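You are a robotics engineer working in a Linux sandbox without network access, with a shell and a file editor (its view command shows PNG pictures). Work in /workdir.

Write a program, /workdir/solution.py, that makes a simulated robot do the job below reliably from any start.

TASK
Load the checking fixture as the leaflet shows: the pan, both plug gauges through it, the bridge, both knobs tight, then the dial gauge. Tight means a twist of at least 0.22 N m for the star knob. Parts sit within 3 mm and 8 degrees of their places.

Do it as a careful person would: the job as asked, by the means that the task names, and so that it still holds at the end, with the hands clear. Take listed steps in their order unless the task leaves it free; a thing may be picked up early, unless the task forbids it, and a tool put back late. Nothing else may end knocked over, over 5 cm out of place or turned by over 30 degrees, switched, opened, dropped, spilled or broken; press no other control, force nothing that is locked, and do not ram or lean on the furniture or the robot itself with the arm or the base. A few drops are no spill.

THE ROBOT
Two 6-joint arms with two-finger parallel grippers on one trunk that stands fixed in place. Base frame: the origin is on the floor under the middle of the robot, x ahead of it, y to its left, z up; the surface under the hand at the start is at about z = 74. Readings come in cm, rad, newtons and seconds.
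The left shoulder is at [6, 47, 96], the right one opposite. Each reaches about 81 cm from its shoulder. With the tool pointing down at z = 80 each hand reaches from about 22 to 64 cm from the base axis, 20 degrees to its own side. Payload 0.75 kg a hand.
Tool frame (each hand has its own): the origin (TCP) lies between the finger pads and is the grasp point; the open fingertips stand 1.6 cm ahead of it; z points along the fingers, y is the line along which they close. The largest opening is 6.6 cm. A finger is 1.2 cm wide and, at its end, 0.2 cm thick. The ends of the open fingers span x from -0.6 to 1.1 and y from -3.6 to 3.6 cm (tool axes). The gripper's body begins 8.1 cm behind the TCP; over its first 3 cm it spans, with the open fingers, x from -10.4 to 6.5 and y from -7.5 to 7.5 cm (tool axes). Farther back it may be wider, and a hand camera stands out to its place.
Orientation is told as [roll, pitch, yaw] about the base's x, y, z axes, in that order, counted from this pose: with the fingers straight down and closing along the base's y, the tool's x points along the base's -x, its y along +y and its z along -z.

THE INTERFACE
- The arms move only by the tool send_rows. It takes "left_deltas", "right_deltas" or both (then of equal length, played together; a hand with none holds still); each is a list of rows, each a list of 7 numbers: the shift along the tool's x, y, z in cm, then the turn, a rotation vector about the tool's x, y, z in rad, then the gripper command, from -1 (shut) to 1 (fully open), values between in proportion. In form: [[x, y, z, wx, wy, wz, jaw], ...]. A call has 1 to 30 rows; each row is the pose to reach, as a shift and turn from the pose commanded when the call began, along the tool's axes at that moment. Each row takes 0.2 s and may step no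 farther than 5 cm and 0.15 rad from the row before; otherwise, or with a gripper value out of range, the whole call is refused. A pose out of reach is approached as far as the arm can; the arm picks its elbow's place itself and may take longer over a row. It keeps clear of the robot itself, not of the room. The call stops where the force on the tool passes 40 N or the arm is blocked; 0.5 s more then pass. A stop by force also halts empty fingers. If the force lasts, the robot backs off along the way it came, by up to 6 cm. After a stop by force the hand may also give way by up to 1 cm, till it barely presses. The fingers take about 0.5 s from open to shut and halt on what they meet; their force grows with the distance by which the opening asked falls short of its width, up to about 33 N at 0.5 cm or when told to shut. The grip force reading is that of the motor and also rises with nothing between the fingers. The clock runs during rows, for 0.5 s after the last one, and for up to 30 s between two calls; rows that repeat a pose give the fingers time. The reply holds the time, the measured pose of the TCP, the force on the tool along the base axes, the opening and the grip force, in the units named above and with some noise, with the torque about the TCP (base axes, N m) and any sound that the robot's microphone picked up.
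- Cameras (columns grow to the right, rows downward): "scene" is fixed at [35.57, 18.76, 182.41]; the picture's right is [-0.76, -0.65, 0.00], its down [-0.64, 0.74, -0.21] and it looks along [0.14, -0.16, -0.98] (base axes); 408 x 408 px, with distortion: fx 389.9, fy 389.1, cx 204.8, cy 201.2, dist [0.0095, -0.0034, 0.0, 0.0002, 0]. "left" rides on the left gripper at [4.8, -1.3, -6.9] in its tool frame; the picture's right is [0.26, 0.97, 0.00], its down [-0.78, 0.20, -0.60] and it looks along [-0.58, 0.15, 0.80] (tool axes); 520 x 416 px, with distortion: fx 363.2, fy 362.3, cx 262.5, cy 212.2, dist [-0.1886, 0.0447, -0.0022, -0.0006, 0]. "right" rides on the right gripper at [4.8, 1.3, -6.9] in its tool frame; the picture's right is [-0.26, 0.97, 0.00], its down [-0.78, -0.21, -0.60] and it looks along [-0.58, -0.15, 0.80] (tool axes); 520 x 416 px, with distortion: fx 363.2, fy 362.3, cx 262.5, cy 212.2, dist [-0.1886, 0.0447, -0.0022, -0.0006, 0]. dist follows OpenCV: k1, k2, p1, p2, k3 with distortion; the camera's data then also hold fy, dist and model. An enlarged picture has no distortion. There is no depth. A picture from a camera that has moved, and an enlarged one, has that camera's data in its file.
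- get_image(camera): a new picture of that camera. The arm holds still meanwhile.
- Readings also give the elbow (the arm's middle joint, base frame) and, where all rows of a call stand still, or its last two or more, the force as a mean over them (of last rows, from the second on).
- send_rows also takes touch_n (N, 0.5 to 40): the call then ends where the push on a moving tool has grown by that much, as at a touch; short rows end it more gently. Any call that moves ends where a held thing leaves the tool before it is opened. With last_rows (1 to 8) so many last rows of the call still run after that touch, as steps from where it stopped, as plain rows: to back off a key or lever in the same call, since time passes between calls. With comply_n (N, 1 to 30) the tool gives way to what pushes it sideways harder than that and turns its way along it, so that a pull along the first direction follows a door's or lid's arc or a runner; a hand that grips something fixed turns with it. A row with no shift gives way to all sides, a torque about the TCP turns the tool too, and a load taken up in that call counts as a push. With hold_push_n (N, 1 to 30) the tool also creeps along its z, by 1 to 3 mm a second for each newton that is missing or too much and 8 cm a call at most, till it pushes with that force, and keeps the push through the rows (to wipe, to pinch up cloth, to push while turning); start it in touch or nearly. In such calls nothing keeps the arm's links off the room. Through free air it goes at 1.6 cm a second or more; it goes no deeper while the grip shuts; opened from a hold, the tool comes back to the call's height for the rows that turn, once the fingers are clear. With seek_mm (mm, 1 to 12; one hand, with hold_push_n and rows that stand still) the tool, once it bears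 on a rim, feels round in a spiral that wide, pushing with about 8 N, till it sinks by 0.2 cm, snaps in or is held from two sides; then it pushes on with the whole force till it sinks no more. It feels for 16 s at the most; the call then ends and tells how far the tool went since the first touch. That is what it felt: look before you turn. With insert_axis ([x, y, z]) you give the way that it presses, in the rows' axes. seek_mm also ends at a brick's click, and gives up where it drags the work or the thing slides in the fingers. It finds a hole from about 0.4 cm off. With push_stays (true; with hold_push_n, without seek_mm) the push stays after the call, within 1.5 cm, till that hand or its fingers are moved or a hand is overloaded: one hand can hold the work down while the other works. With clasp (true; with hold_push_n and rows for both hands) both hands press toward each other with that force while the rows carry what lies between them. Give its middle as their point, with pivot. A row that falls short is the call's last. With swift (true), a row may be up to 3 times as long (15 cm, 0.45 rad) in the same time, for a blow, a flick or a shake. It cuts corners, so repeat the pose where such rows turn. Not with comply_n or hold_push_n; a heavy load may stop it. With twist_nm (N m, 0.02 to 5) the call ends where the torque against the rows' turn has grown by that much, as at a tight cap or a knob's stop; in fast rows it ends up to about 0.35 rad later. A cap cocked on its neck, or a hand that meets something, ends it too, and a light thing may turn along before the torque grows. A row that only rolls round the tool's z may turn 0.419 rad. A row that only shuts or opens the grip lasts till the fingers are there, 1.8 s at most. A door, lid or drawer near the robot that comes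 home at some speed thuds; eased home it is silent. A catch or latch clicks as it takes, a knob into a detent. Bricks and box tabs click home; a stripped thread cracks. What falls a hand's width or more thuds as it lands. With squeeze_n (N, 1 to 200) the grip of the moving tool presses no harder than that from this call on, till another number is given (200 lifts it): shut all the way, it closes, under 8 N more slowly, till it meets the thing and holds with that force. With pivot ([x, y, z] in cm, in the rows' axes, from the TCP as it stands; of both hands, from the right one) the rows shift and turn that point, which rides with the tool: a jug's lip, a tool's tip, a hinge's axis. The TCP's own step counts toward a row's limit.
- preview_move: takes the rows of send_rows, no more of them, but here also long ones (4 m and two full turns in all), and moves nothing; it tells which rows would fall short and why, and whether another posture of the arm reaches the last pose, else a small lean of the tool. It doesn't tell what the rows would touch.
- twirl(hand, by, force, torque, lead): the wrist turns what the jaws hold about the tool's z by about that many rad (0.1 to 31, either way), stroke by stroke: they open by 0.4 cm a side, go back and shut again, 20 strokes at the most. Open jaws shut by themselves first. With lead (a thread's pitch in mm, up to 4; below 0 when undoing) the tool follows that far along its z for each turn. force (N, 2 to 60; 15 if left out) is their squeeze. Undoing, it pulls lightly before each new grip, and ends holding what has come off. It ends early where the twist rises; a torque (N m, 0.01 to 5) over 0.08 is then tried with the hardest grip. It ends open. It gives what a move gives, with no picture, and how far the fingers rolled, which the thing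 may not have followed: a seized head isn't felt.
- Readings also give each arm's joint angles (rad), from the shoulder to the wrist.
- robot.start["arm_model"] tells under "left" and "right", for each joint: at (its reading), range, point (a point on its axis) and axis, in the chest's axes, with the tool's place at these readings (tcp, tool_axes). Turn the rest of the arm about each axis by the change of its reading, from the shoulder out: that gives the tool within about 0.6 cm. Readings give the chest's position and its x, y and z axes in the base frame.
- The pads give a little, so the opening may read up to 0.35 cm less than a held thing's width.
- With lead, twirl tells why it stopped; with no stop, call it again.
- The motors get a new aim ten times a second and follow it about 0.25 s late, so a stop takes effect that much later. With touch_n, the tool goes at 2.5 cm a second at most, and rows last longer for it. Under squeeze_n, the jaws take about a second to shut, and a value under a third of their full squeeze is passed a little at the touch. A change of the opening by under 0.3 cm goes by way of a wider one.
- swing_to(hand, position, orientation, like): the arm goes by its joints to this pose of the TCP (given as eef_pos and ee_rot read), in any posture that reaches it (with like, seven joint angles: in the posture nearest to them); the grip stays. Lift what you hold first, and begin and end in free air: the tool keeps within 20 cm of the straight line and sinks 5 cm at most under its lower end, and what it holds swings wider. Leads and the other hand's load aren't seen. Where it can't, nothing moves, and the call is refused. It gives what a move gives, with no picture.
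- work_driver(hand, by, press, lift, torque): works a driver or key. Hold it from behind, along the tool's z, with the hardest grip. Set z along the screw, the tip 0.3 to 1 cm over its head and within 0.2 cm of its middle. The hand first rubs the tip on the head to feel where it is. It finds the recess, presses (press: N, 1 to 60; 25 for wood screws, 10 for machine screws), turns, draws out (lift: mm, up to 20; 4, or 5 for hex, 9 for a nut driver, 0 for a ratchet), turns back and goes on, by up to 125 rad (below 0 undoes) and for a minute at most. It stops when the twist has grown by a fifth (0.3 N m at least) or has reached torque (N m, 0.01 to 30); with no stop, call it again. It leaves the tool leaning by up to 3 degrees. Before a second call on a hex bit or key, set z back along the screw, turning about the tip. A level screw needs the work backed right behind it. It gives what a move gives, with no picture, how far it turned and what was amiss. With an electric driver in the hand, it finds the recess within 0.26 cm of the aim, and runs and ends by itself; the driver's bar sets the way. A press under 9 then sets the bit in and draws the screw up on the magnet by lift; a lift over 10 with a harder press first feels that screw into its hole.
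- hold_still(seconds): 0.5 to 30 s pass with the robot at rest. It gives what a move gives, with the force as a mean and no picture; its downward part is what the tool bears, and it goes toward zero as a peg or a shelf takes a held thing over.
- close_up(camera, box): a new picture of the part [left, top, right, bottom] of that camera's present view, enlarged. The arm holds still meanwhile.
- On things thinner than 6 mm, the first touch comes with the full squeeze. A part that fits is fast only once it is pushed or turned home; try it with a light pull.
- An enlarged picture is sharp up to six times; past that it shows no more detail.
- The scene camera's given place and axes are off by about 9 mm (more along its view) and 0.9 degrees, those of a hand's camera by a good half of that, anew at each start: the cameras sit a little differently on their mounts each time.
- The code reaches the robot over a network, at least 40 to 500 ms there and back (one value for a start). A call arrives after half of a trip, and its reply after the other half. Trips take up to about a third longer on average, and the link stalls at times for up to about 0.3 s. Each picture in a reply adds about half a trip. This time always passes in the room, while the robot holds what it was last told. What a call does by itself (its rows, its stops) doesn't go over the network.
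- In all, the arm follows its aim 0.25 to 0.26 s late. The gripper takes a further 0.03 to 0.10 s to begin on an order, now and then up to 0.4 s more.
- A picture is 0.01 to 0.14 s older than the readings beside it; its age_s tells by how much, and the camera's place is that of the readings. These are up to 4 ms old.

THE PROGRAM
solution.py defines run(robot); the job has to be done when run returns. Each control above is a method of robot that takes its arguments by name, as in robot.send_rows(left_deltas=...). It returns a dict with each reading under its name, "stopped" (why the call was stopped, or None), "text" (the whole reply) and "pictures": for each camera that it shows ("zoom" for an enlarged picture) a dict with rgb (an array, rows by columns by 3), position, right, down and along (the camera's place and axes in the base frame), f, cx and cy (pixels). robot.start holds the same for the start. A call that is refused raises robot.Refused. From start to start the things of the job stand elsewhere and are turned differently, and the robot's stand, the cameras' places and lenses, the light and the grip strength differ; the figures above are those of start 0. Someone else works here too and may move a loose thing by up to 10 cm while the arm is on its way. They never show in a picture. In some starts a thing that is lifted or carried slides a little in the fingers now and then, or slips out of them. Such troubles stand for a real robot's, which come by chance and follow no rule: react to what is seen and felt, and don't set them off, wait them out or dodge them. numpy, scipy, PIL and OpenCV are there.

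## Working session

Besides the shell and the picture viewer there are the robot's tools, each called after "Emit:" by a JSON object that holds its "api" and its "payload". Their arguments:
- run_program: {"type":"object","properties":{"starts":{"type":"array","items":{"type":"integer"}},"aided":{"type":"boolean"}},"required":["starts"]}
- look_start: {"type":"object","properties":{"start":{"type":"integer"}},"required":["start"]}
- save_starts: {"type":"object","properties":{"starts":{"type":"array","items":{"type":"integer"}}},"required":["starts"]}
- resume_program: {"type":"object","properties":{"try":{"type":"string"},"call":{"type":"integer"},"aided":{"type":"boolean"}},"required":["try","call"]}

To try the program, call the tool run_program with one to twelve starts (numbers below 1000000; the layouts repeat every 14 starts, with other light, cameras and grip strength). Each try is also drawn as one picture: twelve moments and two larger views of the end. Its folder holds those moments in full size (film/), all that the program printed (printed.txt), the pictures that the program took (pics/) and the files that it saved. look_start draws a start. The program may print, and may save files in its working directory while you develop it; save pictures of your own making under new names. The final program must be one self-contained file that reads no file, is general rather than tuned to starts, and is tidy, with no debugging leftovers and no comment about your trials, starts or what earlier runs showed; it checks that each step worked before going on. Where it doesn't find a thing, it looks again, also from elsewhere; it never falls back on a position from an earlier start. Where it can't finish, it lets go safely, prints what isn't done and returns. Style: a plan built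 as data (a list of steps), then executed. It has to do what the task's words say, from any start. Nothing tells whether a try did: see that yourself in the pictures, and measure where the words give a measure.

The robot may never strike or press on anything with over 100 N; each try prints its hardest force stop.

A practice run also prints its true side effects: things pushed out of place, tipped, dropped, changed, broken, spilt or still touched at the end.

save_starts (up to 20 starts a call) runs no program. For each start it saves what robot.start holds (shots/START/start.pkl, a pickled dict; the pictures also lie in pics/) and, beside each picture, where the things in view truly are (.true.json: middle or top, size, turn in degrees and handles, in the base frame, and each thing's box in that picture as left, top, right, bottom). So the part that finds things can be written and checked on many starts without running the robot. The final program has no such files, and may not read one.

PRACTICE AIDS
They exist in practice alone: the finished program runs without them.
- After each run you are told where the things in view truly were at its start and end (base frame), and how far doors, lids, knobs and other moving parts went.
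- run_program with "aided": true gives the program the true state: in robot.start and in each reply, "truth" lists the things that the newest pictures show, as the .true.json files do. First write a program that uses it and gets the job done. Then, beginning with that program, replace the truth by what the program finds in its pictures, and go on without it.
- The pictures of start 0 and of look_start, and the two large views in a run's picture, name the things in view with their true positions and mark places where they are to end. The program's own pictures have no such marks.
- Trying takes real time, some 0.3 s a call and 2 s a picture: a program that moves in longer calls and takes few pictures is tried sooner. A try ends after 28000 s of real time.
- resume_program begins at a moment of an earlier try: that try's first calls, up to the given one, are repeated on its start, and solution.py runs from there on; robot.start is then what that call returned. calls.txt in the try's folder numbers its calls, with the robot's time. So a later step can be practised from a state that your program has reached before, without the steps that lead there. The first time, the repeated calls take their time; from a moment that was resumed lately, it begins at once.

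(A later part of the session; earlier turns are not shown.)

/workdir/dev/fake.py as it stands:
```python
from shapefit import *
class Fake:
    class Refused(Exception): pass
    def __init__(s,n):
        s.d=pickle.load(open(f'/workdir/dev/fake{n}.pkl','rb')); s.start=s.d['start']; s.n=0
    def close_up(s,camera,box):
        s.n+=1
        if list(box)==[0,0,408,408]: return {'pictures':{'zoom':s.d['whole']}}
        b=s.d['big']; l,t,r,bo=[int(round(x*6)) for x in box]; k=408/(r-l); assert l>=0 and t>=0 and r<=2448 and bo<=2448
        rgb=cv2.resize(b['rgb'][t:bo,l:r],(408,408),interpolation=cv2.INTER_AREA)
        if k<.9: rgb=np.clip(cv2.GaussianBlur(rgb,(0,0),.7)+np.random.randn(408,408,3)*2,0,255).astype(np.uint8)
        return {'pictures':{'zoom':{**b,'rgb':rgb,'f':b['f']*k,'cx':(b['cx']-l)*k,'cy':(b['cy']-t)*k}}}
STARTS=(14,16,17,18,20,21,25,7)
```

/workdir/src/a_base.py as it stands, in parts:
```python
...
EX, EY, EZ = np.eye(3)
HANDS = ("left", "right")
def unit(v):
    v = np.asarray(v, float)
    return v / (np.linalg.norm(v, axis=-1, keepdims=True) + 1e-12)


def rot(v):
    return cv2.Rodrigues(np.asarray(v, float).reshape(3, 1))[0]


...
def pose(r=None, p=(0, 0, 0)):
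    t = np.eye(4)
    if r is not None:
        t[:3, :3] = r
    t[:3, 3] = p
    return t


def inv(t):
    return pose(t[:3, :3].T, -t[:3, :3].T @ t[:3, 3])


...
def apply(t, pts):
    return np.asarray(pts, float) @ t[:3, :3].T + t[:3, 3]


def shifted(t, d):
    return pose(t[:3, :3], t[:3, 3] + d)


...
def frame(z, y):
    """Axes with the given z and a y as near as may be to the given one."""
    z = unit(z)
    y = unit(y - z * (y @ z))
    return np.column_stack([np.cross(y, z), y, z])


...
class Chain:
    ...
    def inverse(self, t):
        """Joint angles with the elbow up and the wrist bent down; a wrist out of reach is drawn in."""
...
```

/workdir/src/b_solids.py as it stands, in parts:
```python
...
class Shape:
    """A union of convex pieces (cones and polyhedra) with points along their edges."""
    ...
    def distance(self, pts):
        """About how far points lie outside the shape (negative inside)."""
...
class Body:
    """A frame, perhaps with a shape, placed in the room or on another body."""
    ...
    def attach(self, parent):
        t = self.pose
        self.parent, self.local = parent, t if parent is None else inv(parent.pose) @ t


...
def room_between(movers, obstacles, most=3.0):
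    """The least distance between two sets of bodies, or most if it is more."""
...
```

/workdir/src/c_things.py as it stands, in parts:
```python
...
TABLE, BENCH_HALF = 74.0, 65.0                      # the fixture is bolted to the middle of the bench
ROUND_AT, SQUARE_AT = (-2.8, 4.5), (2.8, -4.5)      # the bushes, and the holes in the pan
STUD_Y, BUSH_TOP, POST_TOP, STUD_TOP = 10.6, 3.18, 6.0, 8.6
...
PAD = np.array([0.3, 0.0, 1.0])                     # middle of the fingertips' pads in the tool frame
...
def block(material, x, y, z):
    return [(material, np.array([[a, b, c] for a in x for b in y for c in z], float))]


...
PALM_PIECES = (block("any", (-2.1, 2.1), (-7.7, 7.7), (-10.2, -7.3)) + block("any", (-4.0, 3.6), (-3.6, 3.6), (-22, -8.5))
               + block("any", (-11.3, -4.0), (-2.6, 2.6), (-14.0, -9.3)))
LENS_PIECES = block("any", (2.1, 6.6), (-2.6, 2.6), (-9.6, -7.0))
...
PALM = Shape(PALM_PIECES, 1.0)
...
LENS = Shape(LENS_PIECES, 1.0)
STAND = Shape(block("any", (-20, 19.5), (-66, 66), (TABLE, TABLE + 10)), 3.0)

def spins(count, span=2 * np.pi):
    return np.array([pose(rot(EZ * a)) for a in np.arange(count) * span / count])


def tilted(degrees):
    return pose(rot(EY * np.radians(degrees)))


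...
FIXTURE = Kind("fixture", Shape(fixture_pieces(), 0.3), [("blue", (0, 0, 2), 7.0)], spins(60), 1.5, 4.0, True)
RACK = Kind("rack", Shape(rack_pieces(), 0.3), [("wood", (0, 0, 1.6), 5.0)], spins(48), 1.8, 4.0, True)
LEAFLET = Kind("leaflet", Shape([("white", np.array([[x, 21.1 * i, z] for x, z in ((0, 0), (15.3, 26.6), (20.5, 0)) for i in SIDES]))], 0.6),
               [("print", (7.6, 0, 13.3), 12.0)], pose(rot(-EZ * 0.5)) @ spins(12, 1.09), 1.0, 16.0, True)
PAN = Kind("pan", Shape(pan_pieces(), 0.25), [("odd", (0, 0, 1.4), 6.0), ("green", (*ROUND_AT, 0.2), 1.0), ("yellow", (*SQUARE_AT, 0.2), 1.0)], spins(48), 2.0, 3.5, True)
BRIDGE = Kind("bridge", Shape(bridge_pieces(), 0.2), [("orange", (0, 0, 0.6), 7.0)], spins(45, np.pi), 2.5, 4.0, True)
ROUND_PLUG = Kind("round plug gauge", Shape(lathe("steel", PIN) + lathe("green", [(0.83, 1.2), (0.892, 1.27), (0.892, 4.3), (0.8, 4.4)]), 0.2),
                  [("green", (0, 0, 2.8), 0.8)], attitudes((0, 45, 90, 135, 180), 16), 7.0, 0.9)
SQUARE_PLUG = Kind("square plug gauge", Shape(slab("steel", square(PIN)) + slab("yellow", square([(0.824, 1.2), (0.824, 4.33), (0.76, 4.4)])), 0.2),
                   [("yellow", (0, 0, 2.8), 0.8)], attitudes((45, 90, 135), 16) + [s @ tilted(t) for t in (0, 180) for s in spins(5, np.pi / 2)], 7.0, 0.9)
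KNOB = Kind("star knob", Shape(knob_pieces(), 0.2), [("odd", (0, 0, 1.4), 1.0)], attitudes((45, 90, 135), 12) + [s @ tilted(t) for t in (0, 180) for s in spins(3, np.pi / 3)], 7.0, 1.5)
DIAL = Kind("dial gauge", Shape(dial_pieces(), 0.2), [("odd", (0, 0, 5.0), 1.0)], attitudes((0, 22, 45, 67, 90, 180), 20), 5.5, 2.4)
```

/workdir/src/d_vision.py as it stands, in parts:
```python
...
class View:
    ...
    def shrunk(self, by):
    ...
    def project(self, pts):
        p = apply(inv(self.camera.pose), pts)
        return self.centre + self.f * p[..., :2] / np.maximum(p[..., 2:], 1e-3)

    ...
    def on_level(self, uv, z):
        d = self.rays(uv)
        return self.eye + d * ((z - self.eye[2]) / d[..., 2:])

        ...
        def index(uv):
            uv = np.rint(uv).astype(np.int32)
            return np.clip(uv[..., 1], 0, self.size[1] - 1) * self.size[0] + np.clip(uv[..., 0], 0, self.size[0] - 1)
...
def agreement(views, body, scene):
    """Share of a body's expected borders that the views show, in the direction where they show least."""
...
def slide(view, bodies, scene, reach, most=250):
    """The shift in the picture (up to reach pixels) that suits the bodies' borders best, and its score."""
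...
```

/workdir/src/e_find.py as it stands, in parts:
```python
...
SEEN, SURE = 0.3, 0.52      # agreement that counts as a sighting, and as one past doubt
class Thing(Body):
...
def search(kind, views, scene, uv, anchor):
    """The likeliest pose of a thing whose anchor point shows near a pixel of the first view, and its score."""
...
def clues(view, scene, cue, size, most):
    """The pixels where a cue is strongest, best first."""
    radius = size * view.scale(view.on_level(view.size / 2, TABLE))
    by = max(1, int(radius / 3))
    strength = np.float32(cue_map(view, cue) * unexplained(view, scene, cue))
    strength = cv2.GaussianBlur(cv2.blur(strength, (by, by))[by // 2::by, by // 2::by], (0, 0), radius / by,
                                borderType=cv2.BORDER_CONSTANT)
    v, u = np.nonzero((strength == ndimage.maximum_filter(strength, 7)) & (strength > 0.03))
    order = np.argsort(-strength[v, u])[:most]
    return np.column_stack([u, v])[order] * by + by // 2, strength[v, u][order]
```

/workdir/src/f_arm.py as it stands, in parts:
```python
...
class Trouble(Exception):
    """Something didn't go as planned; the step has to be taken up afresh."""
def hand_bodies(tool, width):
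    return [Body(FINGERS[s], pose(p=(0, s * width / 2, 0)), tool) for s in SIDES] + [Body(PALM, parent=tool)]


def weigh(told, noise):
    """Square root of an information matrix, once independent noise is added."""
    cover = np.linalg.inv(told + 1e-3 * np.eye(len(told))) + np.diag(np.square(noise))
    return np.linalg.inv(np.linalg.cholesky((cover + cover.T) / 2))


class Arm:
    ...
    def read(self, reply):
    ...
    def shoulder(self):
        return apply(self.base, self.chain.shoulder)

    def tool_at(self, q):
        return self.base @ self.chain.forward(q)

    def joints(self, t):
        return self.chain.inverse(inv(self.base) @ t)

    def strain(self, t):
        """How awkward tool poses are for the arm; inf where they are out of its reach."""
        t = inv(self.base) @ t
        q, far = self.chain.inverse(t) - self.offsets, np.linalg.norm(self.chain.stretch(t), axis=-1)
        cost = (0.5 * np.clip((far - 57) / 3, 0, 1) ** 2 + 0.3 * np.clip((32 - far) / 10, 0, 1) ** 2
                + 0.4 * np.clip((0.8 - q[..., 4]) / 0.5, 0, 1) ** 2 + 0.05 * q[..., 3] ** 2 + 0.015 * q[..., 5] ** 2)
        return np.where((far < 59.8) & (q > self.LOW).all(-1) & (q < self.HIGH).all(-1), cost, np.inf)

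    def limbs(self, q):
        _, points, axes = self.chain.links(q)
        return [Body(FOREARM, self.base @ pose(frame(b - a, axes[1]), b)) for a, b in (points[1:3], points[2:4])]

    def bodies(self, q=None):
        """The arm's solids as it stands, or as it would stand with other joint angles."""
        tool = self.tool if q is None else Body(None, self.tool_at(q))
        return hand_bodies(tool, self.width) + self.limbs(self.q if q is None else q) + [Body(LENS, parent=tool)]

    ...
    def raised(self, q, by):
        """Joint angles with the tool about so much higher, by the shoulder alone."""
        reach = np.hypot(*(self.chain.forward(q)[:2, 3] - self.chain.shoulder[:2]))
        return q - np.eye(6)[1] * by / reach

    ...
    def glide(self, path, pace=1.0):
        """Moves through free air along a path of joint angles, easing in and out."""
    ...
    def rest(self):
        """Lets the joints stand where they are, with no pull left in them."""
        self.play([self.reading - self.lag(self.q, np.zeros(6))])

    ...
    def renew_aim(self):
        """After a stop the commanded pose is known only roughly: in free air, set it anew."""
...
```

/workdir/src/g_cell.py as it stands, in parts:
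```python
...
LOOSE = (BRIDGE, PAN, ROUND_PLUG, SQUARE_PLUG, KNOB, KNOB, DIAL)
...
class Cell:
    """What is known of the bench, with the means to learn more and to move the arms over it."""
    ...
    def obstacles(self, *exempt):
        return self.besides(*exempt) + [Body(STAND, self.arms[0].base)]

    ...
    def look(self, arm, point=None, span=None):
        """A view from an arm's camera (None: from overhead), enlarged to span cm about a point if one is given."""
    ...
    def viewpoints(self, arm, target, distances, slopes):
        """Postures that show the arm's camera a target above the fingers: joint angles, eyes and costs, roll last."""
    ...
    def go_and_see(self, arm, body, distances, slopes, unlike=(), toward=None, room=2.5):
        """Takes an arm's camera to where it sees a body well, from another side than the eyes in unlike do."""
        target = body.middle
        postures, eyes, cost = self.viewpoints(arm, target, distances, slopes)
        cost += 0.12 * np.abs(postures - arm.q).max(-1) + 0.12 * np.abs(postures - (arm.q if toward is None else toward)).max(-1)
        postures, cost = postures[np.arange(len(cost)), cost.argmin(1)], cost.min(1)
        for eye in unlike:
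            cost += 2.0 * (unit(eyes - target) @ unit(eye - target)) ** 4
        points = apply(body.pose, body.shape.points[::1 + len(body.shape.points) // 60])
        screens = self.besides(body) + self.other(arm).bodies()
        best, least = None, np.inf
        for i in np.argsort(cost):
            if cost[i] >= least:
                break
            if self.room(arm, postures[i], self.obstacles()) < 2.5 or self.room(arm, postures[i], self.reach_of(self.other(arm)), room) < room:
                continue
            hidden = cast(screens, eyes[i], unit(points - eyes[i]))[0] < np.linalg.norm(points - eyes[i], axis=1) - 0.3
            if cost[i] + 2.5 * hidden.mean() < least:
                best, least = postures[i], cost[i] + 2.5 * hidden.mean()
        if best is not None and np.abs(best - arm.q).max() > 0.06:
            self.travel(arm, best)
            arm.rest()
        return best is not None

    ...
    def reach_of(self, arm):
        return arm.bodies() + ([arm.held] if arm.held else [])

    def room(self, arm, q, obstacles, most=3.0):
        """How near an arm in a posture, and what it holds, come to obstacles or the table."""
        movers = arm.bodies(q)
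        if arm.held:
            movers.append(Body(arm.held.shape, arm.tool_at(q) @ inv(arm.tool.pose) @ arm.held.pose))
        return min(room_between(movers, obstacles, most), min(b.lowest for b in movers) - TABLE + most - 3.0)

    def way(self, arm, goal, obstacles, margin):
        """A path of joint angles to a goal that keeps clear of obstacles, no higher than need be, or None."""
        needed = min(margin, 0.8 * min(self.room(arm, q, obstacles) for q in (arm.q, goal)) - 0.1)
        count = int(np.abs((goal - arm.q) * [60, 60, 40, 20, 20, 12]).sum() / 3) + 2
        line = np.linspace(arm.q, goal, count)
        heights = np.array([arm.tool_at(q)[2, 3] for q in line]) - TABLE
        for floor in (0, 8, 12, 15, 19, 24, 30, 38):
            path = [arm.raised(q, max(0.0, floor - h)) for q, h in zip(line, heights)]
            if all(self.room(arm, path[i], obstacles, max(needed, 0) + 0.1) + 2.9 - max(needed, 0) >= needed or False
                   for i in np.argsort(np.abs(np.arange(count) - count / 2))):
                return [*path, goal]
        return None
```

```bash
cd /workdir && export OMP_NUM_THREADS=1 && python3 - <<'E'
p='src/c_things.py'; s=open(p).read()
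s=s.replace('''STAND = Shape(''','''BENCH = Shape(block("any", (-30, 120), (-110, 110), (TABLE - 30, TABLE)), 60.0)
STAND = Shape(''')
open(p,'w').write(s)
p='src/g_cell.py'; s=open(p).read()
s=s.replace("[Body(STAND, self.arms[0].base)]","[Body(BENCH), Body(STAND, self.arms[0].base)]")
a=s.index('    def room(self, arm, q')
s=s[:a]+'''    def room(self, arm, q, obstacles, most=3.0):
        """How near an arm in a posture, and what it holds, come to obstacles."""
        movers = arm.bodies(q)
        if arm.held:
            movers.append(Body(arm.held.shape, arm.tool_at(q) @ inv(arm.tool.pose) @ arm.held.pose))
        return room_between(movers, [b for b in obstacles if b is not arm.held], most)

    def way(self, arm, goal, obstacles):
        """A path of joint angles to a goal that clears the obstacles and rises no higher than need be."""
        count = int(np.abs((goal - arm.q) * [60, 60, 40, 20, 20, 12]).sum() / 4) + 2
        line = np.linspace(arm.q, goal, count)
        heights = np.array([arm.tool_at(q)[2, 3] for q in line]) - TABLE
        order = np.argsort(np.arange(count) * 0.618 % 1)
        for margin in (2.2, 1.2, 0.3):
            for floor in (0, 6, 9, 12, 15, 19, 24, 30, 38):
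                path = [arm.raised(q, max(0.0, floor - h)) for q, h in zip(line, heights)]
                if all(self.room(arm, path[i], obstacles, margin) >= margin for i in order):
                    return [*path, goal]
        raise Trouble(f"the {arm.name} arm finds no free way")

    def travel(self, arm, goal, give_way=False):
        """Takes an arm to a posture; the other arm makes way unless this one is to."""
        other = self.other(arm)
        if not arm.aim_known:
            if self.room(arm, arm.q, self.obstacles(), 6.0) < 6.0:
                arm.glide([arm.raised(arm.q, 6.0)])
            arm.renew_aim()
        path = self.way(arm, goal, self.obstacles() + (self.reach_of(other) if give_way else []))
        if not give_way and any(self.room(arm, q, self.reach_of(other), 3.5) < 3.5 for q in path):
            self.park(other)
        arm.glide(path, 0.7 if arm.held else 1.0)

    def park(self, arm):
        """Takes an arm out to its own side, off the bench's working area."""
        side = np.sign(arm.shoulder[1])
        q = arm.chain.inverse(pose(rot(EZ * side * 1.1) @ np.diag([-1.0, 1, -1]), (16.5, 67 * side, TABLE + 28)))
        if np.abs(q - arm.q).max() > 0.1:
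            self.travel(arm, q, give_way=True)

    # finding
    def find(self, kind, overview, arm=None):
        """Follows up the clues to a kind of thing in an overview; takes note of the best sighting, if there is one."""
        best, place = SEEN, None
        for cue, anchor, size in kind.cues:
            span = 2 * (kind.shape.radius + np.linalg.norm(kind.shape.centre - anchor) + kind.leeway)
            for uv in clues(overview, self.things, cue, size, 8 if cue == "odd" and size < 3 else 3):
                if best < SURE:
                    spot = overview.on_level(uv, TABLE + anchor[2])
                    view = self.look(arm, spot, span)
                    score, t = search(kind, [view], self.things, view.project(spot), anchor)
                    if score > best and room_between([Thing(kind, t)], [b for b in self.things if not b.kind.flat], 0.0) > -0.5:
                        best, place = score, t
        if place is not None:
            self.things.append(Thing(kind, place))
        return place is not None

    def missing(self):
        kinds = list(LOOSE)
        for thing in self.things:
            if thing.kind in kinds:
                kinds.remove(thing.kind)
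        return kinds

    def overviews(self):
        """Views of the bench, each a greater effort than the one before, with the arm that took it (None: overhead)."""
        yield self.look(None), None
        for arm in self.arms:
            self.park(arm)
        yield self.look(None), None
        middle = self.fixture.pose[1, 3]
        spots = [np.array([x, middle + y, TABLE]) for y in (0, -24, 24, -48, 48) for x in (38, 60)]
        for spot in spots:
            yield self.look(None, spot, 36.0), None
        for spot in spots:
            arm = min(self.arms, key=lambda a: np.linalg.norm(a.shoulder - spot))
            if self.go_and_see(arm, Body(KNOB.shape, pose(p=spot)), (28, 34), (45, 60, 75)):
                yield self.look(arm), arm

    def survey(self, needed=LOOSE):
        """Looks for the parts that aren't accounted for, until the needed kinds are."""
        for overview, arm in self.overviews():
            for kind in self.missing():
                self.find(kind, overview, arm)
            if not any(kind in needed for kind in self.missing()):
                return
        raise Trouble("can't find the " + " and the ".join(kind.name for kind in self.missing()))

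    def find_fixture(self):
        """Finds the fixture and what stands by it. All places are counted from the fixture as it is found here."""
        for arm in sorted(self.arms, key=lambda a: -abs(a.tool.pose[1, 3])):
            self.park(arm)
        self.things = []
        if not self.find(FIXTURE, self.look(None)):
            raise Trouble("can't find the fixture")
        self.fixture = self.things[0]
        view = self.look(None, self.fixture.middle, 38.0)
        fit([(view, self.fixture)], self.things, {self.overhead: (1, 1, 2, 0.016, 0.016, 0.016)}, (8, 5, 3, 3))
        overview = self.look(None)
        for kind in (LEAFLET, RACK) + LOOSE:
            self.find(kind, overview)

    # calibrating
    def sight(self, arm, rough):
        """Learns an arm's errors from a look at the fixture and at its own fingers. Tells whether the look was good."""
        view, fixture = self.look(arm), self.fixture
        handle = Body(None, arm.camera.pose)
        arm.tool.attach(handle)
        start, tried, coarse = handle.local, [], view.shrunk(6)
        for roll in (-0.07, 0.0, 0.07) if rough else ():
            handle.local = start @ pose(rot(EZ * roll))
            (u, v), score = slide(coarse, [fixture], self.things, 20)
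            tried.append((score, handle.local @ pose(rot(np.array([v, -u, 0]) / coarse.f * 0.9))))
        handle.local = max(tried, key=lambda t: t[0], default=(0, start))[1]
        for by, reaches in ((6, (5, 3)), (3, (6, 4)), (1, (6, 4, 3)))[0 if rough else 1:]:
            told = fit([(view.shrunk(by), fixture)], self.things, {handle: (3, 3, 3, 0.1, 0.1, 0.1)}, reaches)
        good = agreement([view], fixture, self.things) > SEEN
        if good:
            arm.sightings.append((arm.reading, handle.local, weigh(told, [0.02] * 3 + [0.001] * 3)))
        if good and not rough:
            fingers = [b for b in view.arms if b.parent is arm.tool]
            for by in (3, 1):
                told = fit([(view.shrunk(by), f) for f in fingers], self.things, {arm.camera: (0.5, 0.5, 0.5, 0.01, 0.01, 0.01)}, (6, 4))
            if min(agreement([view], f, self.things) for f in fingers) > SEEN:
                arm.sightings.append((None, arm.camera.local, weigh(told, [0.03] * 3 + [0.003] * 3)))
        arm.calibrate()
        return good

    def calibrate(self, arm):
        """Shows an arm's camera the fixture from postures as unlike as may be."""
        postures, _, cost = self.viewpoints(arm, self.fixture.middle, (24, 30), (40, 55, 72))
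        postures, taken, good = postures[cost < 0.6], [], 0
        scale = np.array([2, 1, 1, 1, 1.5, 0.6])
        while good < 7:
            if len(taken) >= 14 or not len(postures):
                raise Trouble(f"the {arm.name} hand's camera doesn't make out the fixture")
            if taken:
                merit = np.min([np.linalg.norm((postures - q) * scale, axis=1) for q in taken], 0)
                merit -= 0.15 * np.abs(postures - arm.q).max(1)
            else:
                merit = -np.abs(postures[:, [3, 5]]).sum(1)
            q = postures[merit.argmax()]
            postures = np.delete(postures, merit.argmax(), 0)
            if self.room(arm, q, self.obstacles(), 7.0) >= (7.0 if good < 2 else 4.0):
                self.travel(arm, q)
                arm.rest()
                taken.append(q)
                good += self.sight(arm, rough=good < 3)
'''
s=s.replace("self.room(arm, postures[i], self.reach_of(self.other(arm)), room) < room","self.room(arm, postures[i], self.reach_of(self.other(arm)), room) < room")
open(p,'w').write(s)
p='src/e_find.py'; s=open(p).read()
s=s.replace("return np.column_stack([u, v])[order] * by + by // 2, strength[v, u][order]","return np.column_stack([u, v])[order] * by + by // 2")
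open(p,'w').write(s)
E
cat > src/h_plan.py <<'E'


# ---------------------------------------------------------------- choosing grips and set-downs
def grip_at(at, closing, lean, depth=0.0):
    """The tool's pose in a part's frame: pads at a point, closing along a level line, leaned about that line."""
    r = rot(unit(closing) * np.radians(lean)) @ frame(-EZ, unit(closing))
    return pose(r, at - r @ (PAD - depth * EZ))


def plug_grips(closing, width, cost):
    return [(grip_at(z * EZ, closing, lean), width, cost + extra + 0.3 * (lean / 60) ** 2)
            for lean in range(-140, 141, 10) for z, extra in ((3.0, 0.0), (3.7, 0.25))]


def pan_grips():
    holds = [((4.9 * i, y, 1.5), EX, abs(y) * 0.15) for i in SIDES for y in (-2, 0, 2)] + [((0, 7.4 * i, 1.5), EY, 0.7) for i in SIDES]
    return [(grip_at(at, closing * j, lean), 0.2, cost + 0.3 * (lean / 40) ** 2)
            for at, closing, cost in holds for j in SIDES for lean in range(-48, 49, 8)]


def bridge_grips():
    def height(lean):
        return 0.28 + 0.58 * np.cos(np.radians(lean)) + 0.5 * abs(np.sin(np.radians(lean)))
    return [(grip_at((0, y, height(lean)), EX, lean), 2.6, 0.25 * y * y + 0.3 * (lean / 50) ** 2)
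            for y in (-2, -1, 0, 1, 2) for lean in range(-54, 55, 6)]


class Handling:
    """How a kind of part may be handled.

    alike are the turns that leave it the same; grips are (tool pose, width, cost); rests are (attitude, cost) for
    setting it down between grips. entry is how far above its seat it meets its guides, and lever how much a turn
    about the vertical moves what they guide."""

    def __init__(self, alike, grips, rests, entry, lever):
        self.alike, self.rests, self.entry, self.lever = alike, rests, entry, lever
        self.grips, self.widths, self.costs = (np.array(column) for column in zip(*grips))


def rests(tilt, turns, cost):
    return [(turn @ tilted(tilt), cost) for turn in turns]


HANDLING = {
    PAN: Handling(spins(1), pan_grips(), rests(0, spins(12), 0.0), 1.6, 7.0),
    BRIDGE: Handling(spins(2), bridge_grips(), rests(0, spins(8, np.pi), 0.0), 2.6, 10.6),
    ROUND_PLUG: Handling(spins(36), plug_grips(EY, 1.78, 0.0), rests(0, spins(1), 0.3) + rests(90, spins(12), 0.5), 1.2, 0.3),
    SQUARE_PLUG: Handling(spins(4), plug_grips(EY, 1.65, 0.0) + plug_grips(EX + EY, 2.3, 0.6),
                          rests(0, spins(4, np.pi / 2), 0.3) + rests(90, spins(12), 0.2), 1.2, 2.0),
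    KNOB: Handling(spins(36), [(grip_at(1.45 * EZ, EY, lean), 3.3, 0.5 * min(lean / 50, 1, key=abs) ** 2) for lean in range(-160, 161, 10)],
                   rests(0, spins(1), 0.0) + rests(85, spins(12), 0.5), 1.4, 0.3),
    DIAL: Handling(spins(36), [(grip_at(5.15 * EZ, EY, lean), 4.2, 0.3 * min(lean / 60, 1, key=abs) ** 2) for lean in range(-140, 141, 10)],
                   rests(68, spins(12), 0.3) + rests(85, spins(12), 0.5), 3.78, 0.3),
}
HAND_CORNERS = np.vstack([corners for _, corners in PALM_PIECES + LENS_PIECES])


class Route:
    """Finds the easiest way to get a part to its seat: in one grip, or by way of set-downs on the bench.

    A place is the seat (first), a set-down, or where the part lies (last). A choice is a place, an arm, one of the
    part's like turns and a grip; its clearance is checked only once the easiest way makes use of it."""
    HOP = 1.2

    def __init__(self, cell, part, seat):
        self.cell, self.part, self.handling = cell, part, HANDLING[part.kind]
        self.obstacles = cell.obstacles(part)
        self.grips, self.widths, self.grip_costs = self.handling.grips, self.handling.widths, self.handling.costs
        self.holder = next((a for a, arm in enumerate(cell.arms) if arm.held is part), None)
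        if self.holder is not None:
            arm = cell.arms[self.holder]
            self.grips = np.concatenate([self.grips, [inv(part.pose) @ arm.tool.pose]])
            self.widths, self.grip_costs = np.append(self.widths, arm.width + 0.2), np.append(self.grip_costs, 0.0)
        stations = self.stations()
        self.places = [seat] + [t for t, _ in stations] + [part.pose]
        self.place_costs = np.array([0.0] + [cost + self.HOP for _, cost in stations] + [np.inf])
        self.costs = np.array([[self.estimate(t, arm) for arm in cell.arms] for t in self.places])
        self.least = self.costs.min(2)
        self.openings = {}

    def stations(self):
        """Poses for setting the part down on free patches of the bench, with their costs."""
        shape, middle = self.part.shape, self.cell.fixture.pose[1, 3]
        spots = np.stack(np.meshgrid(np.arange(27.0, 62, 2), middle + np.arange(-50.0, 51, 2), [TABLE + 0.5]), -1).reshape(-1, 3)
        free = np.min([b.shape.distance(apply(inv(b.pose), spots)) for b in self.obstacles if b.shape is not BENCH], 0)
        crowded = np.clip(10 + shape.half.min() - free, 0, None) / 8
        far = np.array([np.linalg.norm((spots - arm.shoulder)[:, :2], axis=1) for arm in self.cell.arms])
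        chosen = []
        for off in (far.max(0) - 54, far.max(0) - 54, np.abs(far[0] - 50), np.abs(far[1] - 50)):
            for spot in chosen:
                off = off + 100 * (np.linalg.norm(spots - spot, axis=1) < 5)
            chosen.append(spots[np.argmin(crowded + np.clip(off, 0, None) / 10)])
        found = []
        for spot in chosen:
            for attitude, cost in self.handling.rests:
                body = Body(shape, attitude)
                body.local = shifted(attitude, [*(spot - body.middle)[:2], TABLE - body.lowest])
                if room_between([body], [b for b in self.obstacles if b.shape is not BENCH], 2.0) >= 2.0:
                    found.append((body.local, cost))
        return found

    def estimate(self, place, arm):
        """Costs of all turns and grips at a place, from the arm's reach and the table alone."""
        tools = place @ self.handling.alike[:, None] @ self.grips
        slant = np.abs(tools[..., 2, 1])
        lowest = (tools[..., 2, :3] @ HAND_CORNERS.T).min(-1) + tools[..., 2, 3]
        fair = (slant < 0.35) & (tools[..., 2, 2] < -0.15) & (lowest > TABLE + 0.7)
        cost = np.full(slant.shape, np.inf)
        above = pose(p=EZ * (self.handling.entry if place is self.places[0] else 0.5))
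        cost[fair] = (arm.strain(tools[fair]) + arm.strain(above @ tools[fair])) / 2
        return cost + self.grip_costs + 6 * slant ** 2 + 0.15 * np.clip(TABLE + 2.5 - lowest, 0, None)

    def tool(self, choice):
        place, _, turn, grip = choice
        return self.places[place] @ self.handling.alike[turn] @ self.grips[grip]

    def check(self, choice):
        """Adds a choice's want of clearance to its cost, and notes how far the jaws may open there."""
        place, a, _, grip = choice
        arm, tool = self.cell.arms[a], Body(None, self.tool(choice))
        others = [b for b in self.obstacles if b.shape is not BENCH]
        itself = [Body(self.part.shape, shifted(self.places[place], -EZ * h)) for h in (0.0, 1.0, 2.0)]
        bulk = room_between([Body(PALM, parent=tool), Body(LENS, parent=tool)] + arm.limbs(arm.joints(tool.local)), others + itself[:1], 2.0)
        best, opening = -np.inf, OPEN
        for spare in (0.9, 0.6, 0.35) if bulk > 0.5 else ():
            fingers = hand_bodies(tool, self.widths[grip] + 2 * spare)[:2]
            room = min(room_between(fingers, others, 0.8), room_between(fingers, itself, 0.8), 8 * (min(f.lowest for f in fingers) - TABLE - 0.08))
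            if room > best:
                best, opening = room, self.widths[grip] + 2 * spare
            if room > spare - 0.3 or room < -0.6:
                break
        self.openings[choice] = opening
        self.costs[choice] += 0.3 * (2.0 - bulk) + 3.0 * (0.8 - best) ** 2 if best > 0.1 else np.inf
        self.least[place, a, grip] = self.costs[place, a, :, grip].min()

    def easiest(self):
        """The cost and the choices (pick, put, pick, put ...) of the way that is easiest as far as is known."""
        def choice(place, a, grip):
            return int(place), int(a), int(self.costs[place, a, :, grip].argmin()), int(grip)
        count = len(self.handling.grips)
        onward = np.where(np.arange(len(self.places)) == 0, 0.0, np.inf)
        for _ in range(3):
            held = (self.least + onward[:, None, None]).min(0)
            onward[1:] = ((self.least + held)[..., :count].min((1, 2)) + self.place_costs)[1:]
        held = (self.least + onward[:, None, None]).min(0)
        place, choices = len(self.places) - 1, []
        total = (self.least[place] + held)[:, :count].min() if self.holder is None else held[self.holder, count]
        while place and np.isfinite(total):
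            if choices or self.holder is None:
                a, grip = np.unravel_index((self.least[place] + held)[:, :count].argmin(), (2, count))
                choices.append(choice(place, a, grip))
            else:
                a, grip = self.holder, count
            place = (self.least[:, a, grip] + onward).argmin()
            choices.append(choice(place, a, grip))
        return total, choices

    def first(self):
        """The first choice of the easiest way with room enough all along; None if there is no way."""
        while True:
            self.total, choices = self.easiest()
            unchecked = [c for c in choices if c not in self.openings]
            if not unchecked:
                return choices[0] if choices else None
            self.check(unchecked[0])
E
cat > dev/t_plan.py <<'E'
from fake import *
import time
def seats(F):
    return [(PAN,F@pose(p=(0,0,BUSH_TOP))),(ROUND_PLUG,F@pose(p=(*ROUND_AT,2.18))),(SQUARE_PLUG,F@pose(p=(*SQUARE_AT,2.18))),(BRIDGE,F@pose(p=(0,0,6))),(KNOB,F@pose(p=(0,10.6,7.2))),(KNOB,F@pose(p=(0,-10.6,7.2))),(DIAL,F@pose(p=(0,0,3.42)))]
for s in ([int(a) for a in sys.argv[1:]] or STARTS):
    R=Fake(s); t=time.time(); c=Cell(R); c.park=lambda a:None; c.find_fixture(); 
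    print(s,'missing',[k.name for k in c.missing()],f'{time.time()-t:.0f}s pics',R.n)
    true={14:(58.5,4),25:(53,-21)}.get(s)
    if true:
        for a in c.arms: a.base=pose(p=(*(c.fixture.pose[:2,3]-true),0))
    done=[]
    for k,seat in seats(c.fixture.pose):
        ps=[p for p in c.things if p.kind is k and p not in done]
        if not ps: continue
        p=ps[0]; t=time.time(); r=Route(c,p,seat); t1=time.time(); r.first(); tot,ch=r.easiest()
        def d(x):
            T=r.tool(x); G=r.grips[x[3]]
            return f'{HANDS[x[1]][0]}@{x[0]}({T[0,3]:.0f},{T[1,3]:.0f}) lean{np.degrees(np.arccos(-T[2,2])):.0f} a{np.degrees(np.arccos(-G[2,2])):.0f} o{r.openings[x]-r.widths[x[3]]:.1f} c{r.costs[x]:.1f}'
        print(f'  {k.name[:6]} {tot:.1f} [{t1-t:.1f}+{time.time()-t1:.1f}s n{len(r.openings)}]',' > '.join(map(d,ch)))
        p.local=seat; done.append(p)
E
cd dev; python3 t_plan.py 14 16 21 25 2>&1 | grep -v Warn
```

```text
14 missing [] 20s pics 22
  pan 0.8 [0.1+0.1s n9] l@49(43,17) lean24 a24 o1.8 c0.3 > l@0(54,6) lean24 a24 o1.2 c0.5
  round  1.7 [0.1+0.4s n50] l@53(40,-15) lean63 a20 o1.8 c1.0 > l@0(56,10) lean20 a20 o1.2 c0.6
  square 3.6 [0.1+0.0s n4] r@65(73,-20) lean40 a40 o1.8 c1.3 > r@0(61,1) lean40 a40 o0.7 c2.3
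  bridge 2.9 [0.0+0.1s n41] l@19(64,36) lean6 a6 o1.8 c0.2 > l@14(55,40) lean6 a6 o1.8 c0.0 > l@14(55,40) lean42 a42 o1.8 c0.6 > l@0(58,6) lean42 a42 o1.8 c0.8
  star k 1.4 [0.1+0.0s n11] r@53(50,-30) lean1 a0 o1.8 c0.0 > r@14(31,-4) lean0 a0 o1.8 c0.0 > l@14(31,-4) lean20 a20 o1.8 c0.1 > l@0(58,16) lean20 a20 o1.8 c0.1
  star k 0.5 [0.1+0.1s n9] r@53(50,-16) lean30 a30 o1.8 c0.2 > r@0(59,-5) lean30 a30 o1.8 c0.2
  dial g 1.0 [0.2+0.0s n5] r@97(59,-28) lean19 a70 o1.8 c0.3 > r@0(57,5) lean70 a70 o1.8 c0.7
16 missing [] 11s pics 13
  pan 1.0 [0.1+0.0s n7] l@31(40,13) lean32 a32 o1.8 c0.4 > l@0(47,-6) lean32 a32 o1.8 c0.6
  round  0.8 [0.1+1.5s n221] r@53(42,-29) lean20 a20 o1.8 c0.1 > r@0(49,-2) lean20 a20 o0.7 c0.7
  square 0.6 [0.1+0.2s n24] r@65(38,-35) lean10 a10 o1.8 c0.0 > r@0(54,-11) lean10 a10 o1.2 c0.6
  bridge 1.4 [0.1+0.1s n19] l@19(61,29) lean12 a12 o1.8 c0.0 > l@6(29,-4) lean12 a12 o1.8 c0.0 > r@6(29,-4) lean18 a18 o1.8 c0.0 > r@0(51,-7) lean18 a18 o1.8 c0.1
  star k 1.7 [0.1+0.0s n5] r@53(62,-42) lean11 a80 o1.8 c0.8 > r@0(51,4) lean80 a80 o1.8 c0.9
  star k 0.0 [0.1+0.0s n2] r@53(51,-34) lean2 a0 o1.8 c0.0 > r@0(52,-17) lean0 a0 o1.8 c0.0
  dial g 0.2 [0.2+0.0s n2] r@97(54,-27) lean17 a30 o1.8 c0.1 > r@0(52,-7) lean30 a30 o1.8 c0.1
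21 missing [] 21s pics 24
  pan 1.1 [0.1+0.1s n10] l@37(44,26) lean24 a24 o1.8 c0.5 > l@0(50,-1) lean24 a24 o1.2 c0.6
  round  0.9 [0.2+1.8s n190] l@53(42,-4) lean20 a20 o1.8 c0.0 > l@0(52,3) lean20 a20 o0.7 c0.8
  square 1.3 [0.1+0.1s n9] r@65(65,-16) lean31 a30 o1.8 c0.1 > r@0(57,-6) lean30 a30 o0.7 c1.1
  bridge inf [0.0+0.2s n71] 
  star k inf [0.1+0.1s n30] 
  star k 0.1 [0.1+0.1s n10] r@53(48,-17) lean11 a10 o1.8 c0.1 > r@0(55,-12) lean10 a10 o1.8 c0.0
  dial g 0.7 [0.2+0.0s n2] r@97(44,-35) lean50 a40 o1.8 c0.5 > r@0(54,-2) lean40 a40 o1.8 c0.2
25 missing [] 9s pics 13
  pan 1.4 [0.1+0.1s n41] l@33(39,22) lean0 a0 o1.8 c0.0 > l@3(31,14) lean0 a0 o1.8 c0.0 > r@3(31,4) lean0 a0 o1.8 c0.0 > r@0(49,-20) lean0 a0 o1.8 c0.1
  round  0.5 [0.2+2.3s n253] r@53(41,-19) lean20 a20 o1.8 c0.0 > r@0(51,-15) lean20 a20 o1.2 c0.4
  square 0.8 [0.1+0.3s n27] r@65(66,-22) lean20 a20 o1.8 c0.0 > r@0(56,-24) lean20 a20 o0.7 c0.8
  bridge 0.2 [0.1+0.1s n9] r@17(44,-2) lean6 a6 o1.2 c0.2 > r@0(53,-19) lean6 a6 o1.8 c0.0
  star k 0.1 [0.2+0.0s n4] r@53(50,-52) lean10 a10 o1.8 c0.1 > r@0(54,-9) lean10 a10 o1.8 c0.0
  star k 0.0 [0.1+0.0s n3] r@53(43,-32) lean1 a0 o1.8 c0.0 > r@0(54,-30) lean0 a0 o1.8 c0.0
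  dial g 0.1 [0.2+0.1s n11] r@97(49,-42) lean37 a10 o1.8 c0.1 > r@0(53,-19) lean10 a10 o1.8 c0.0
```

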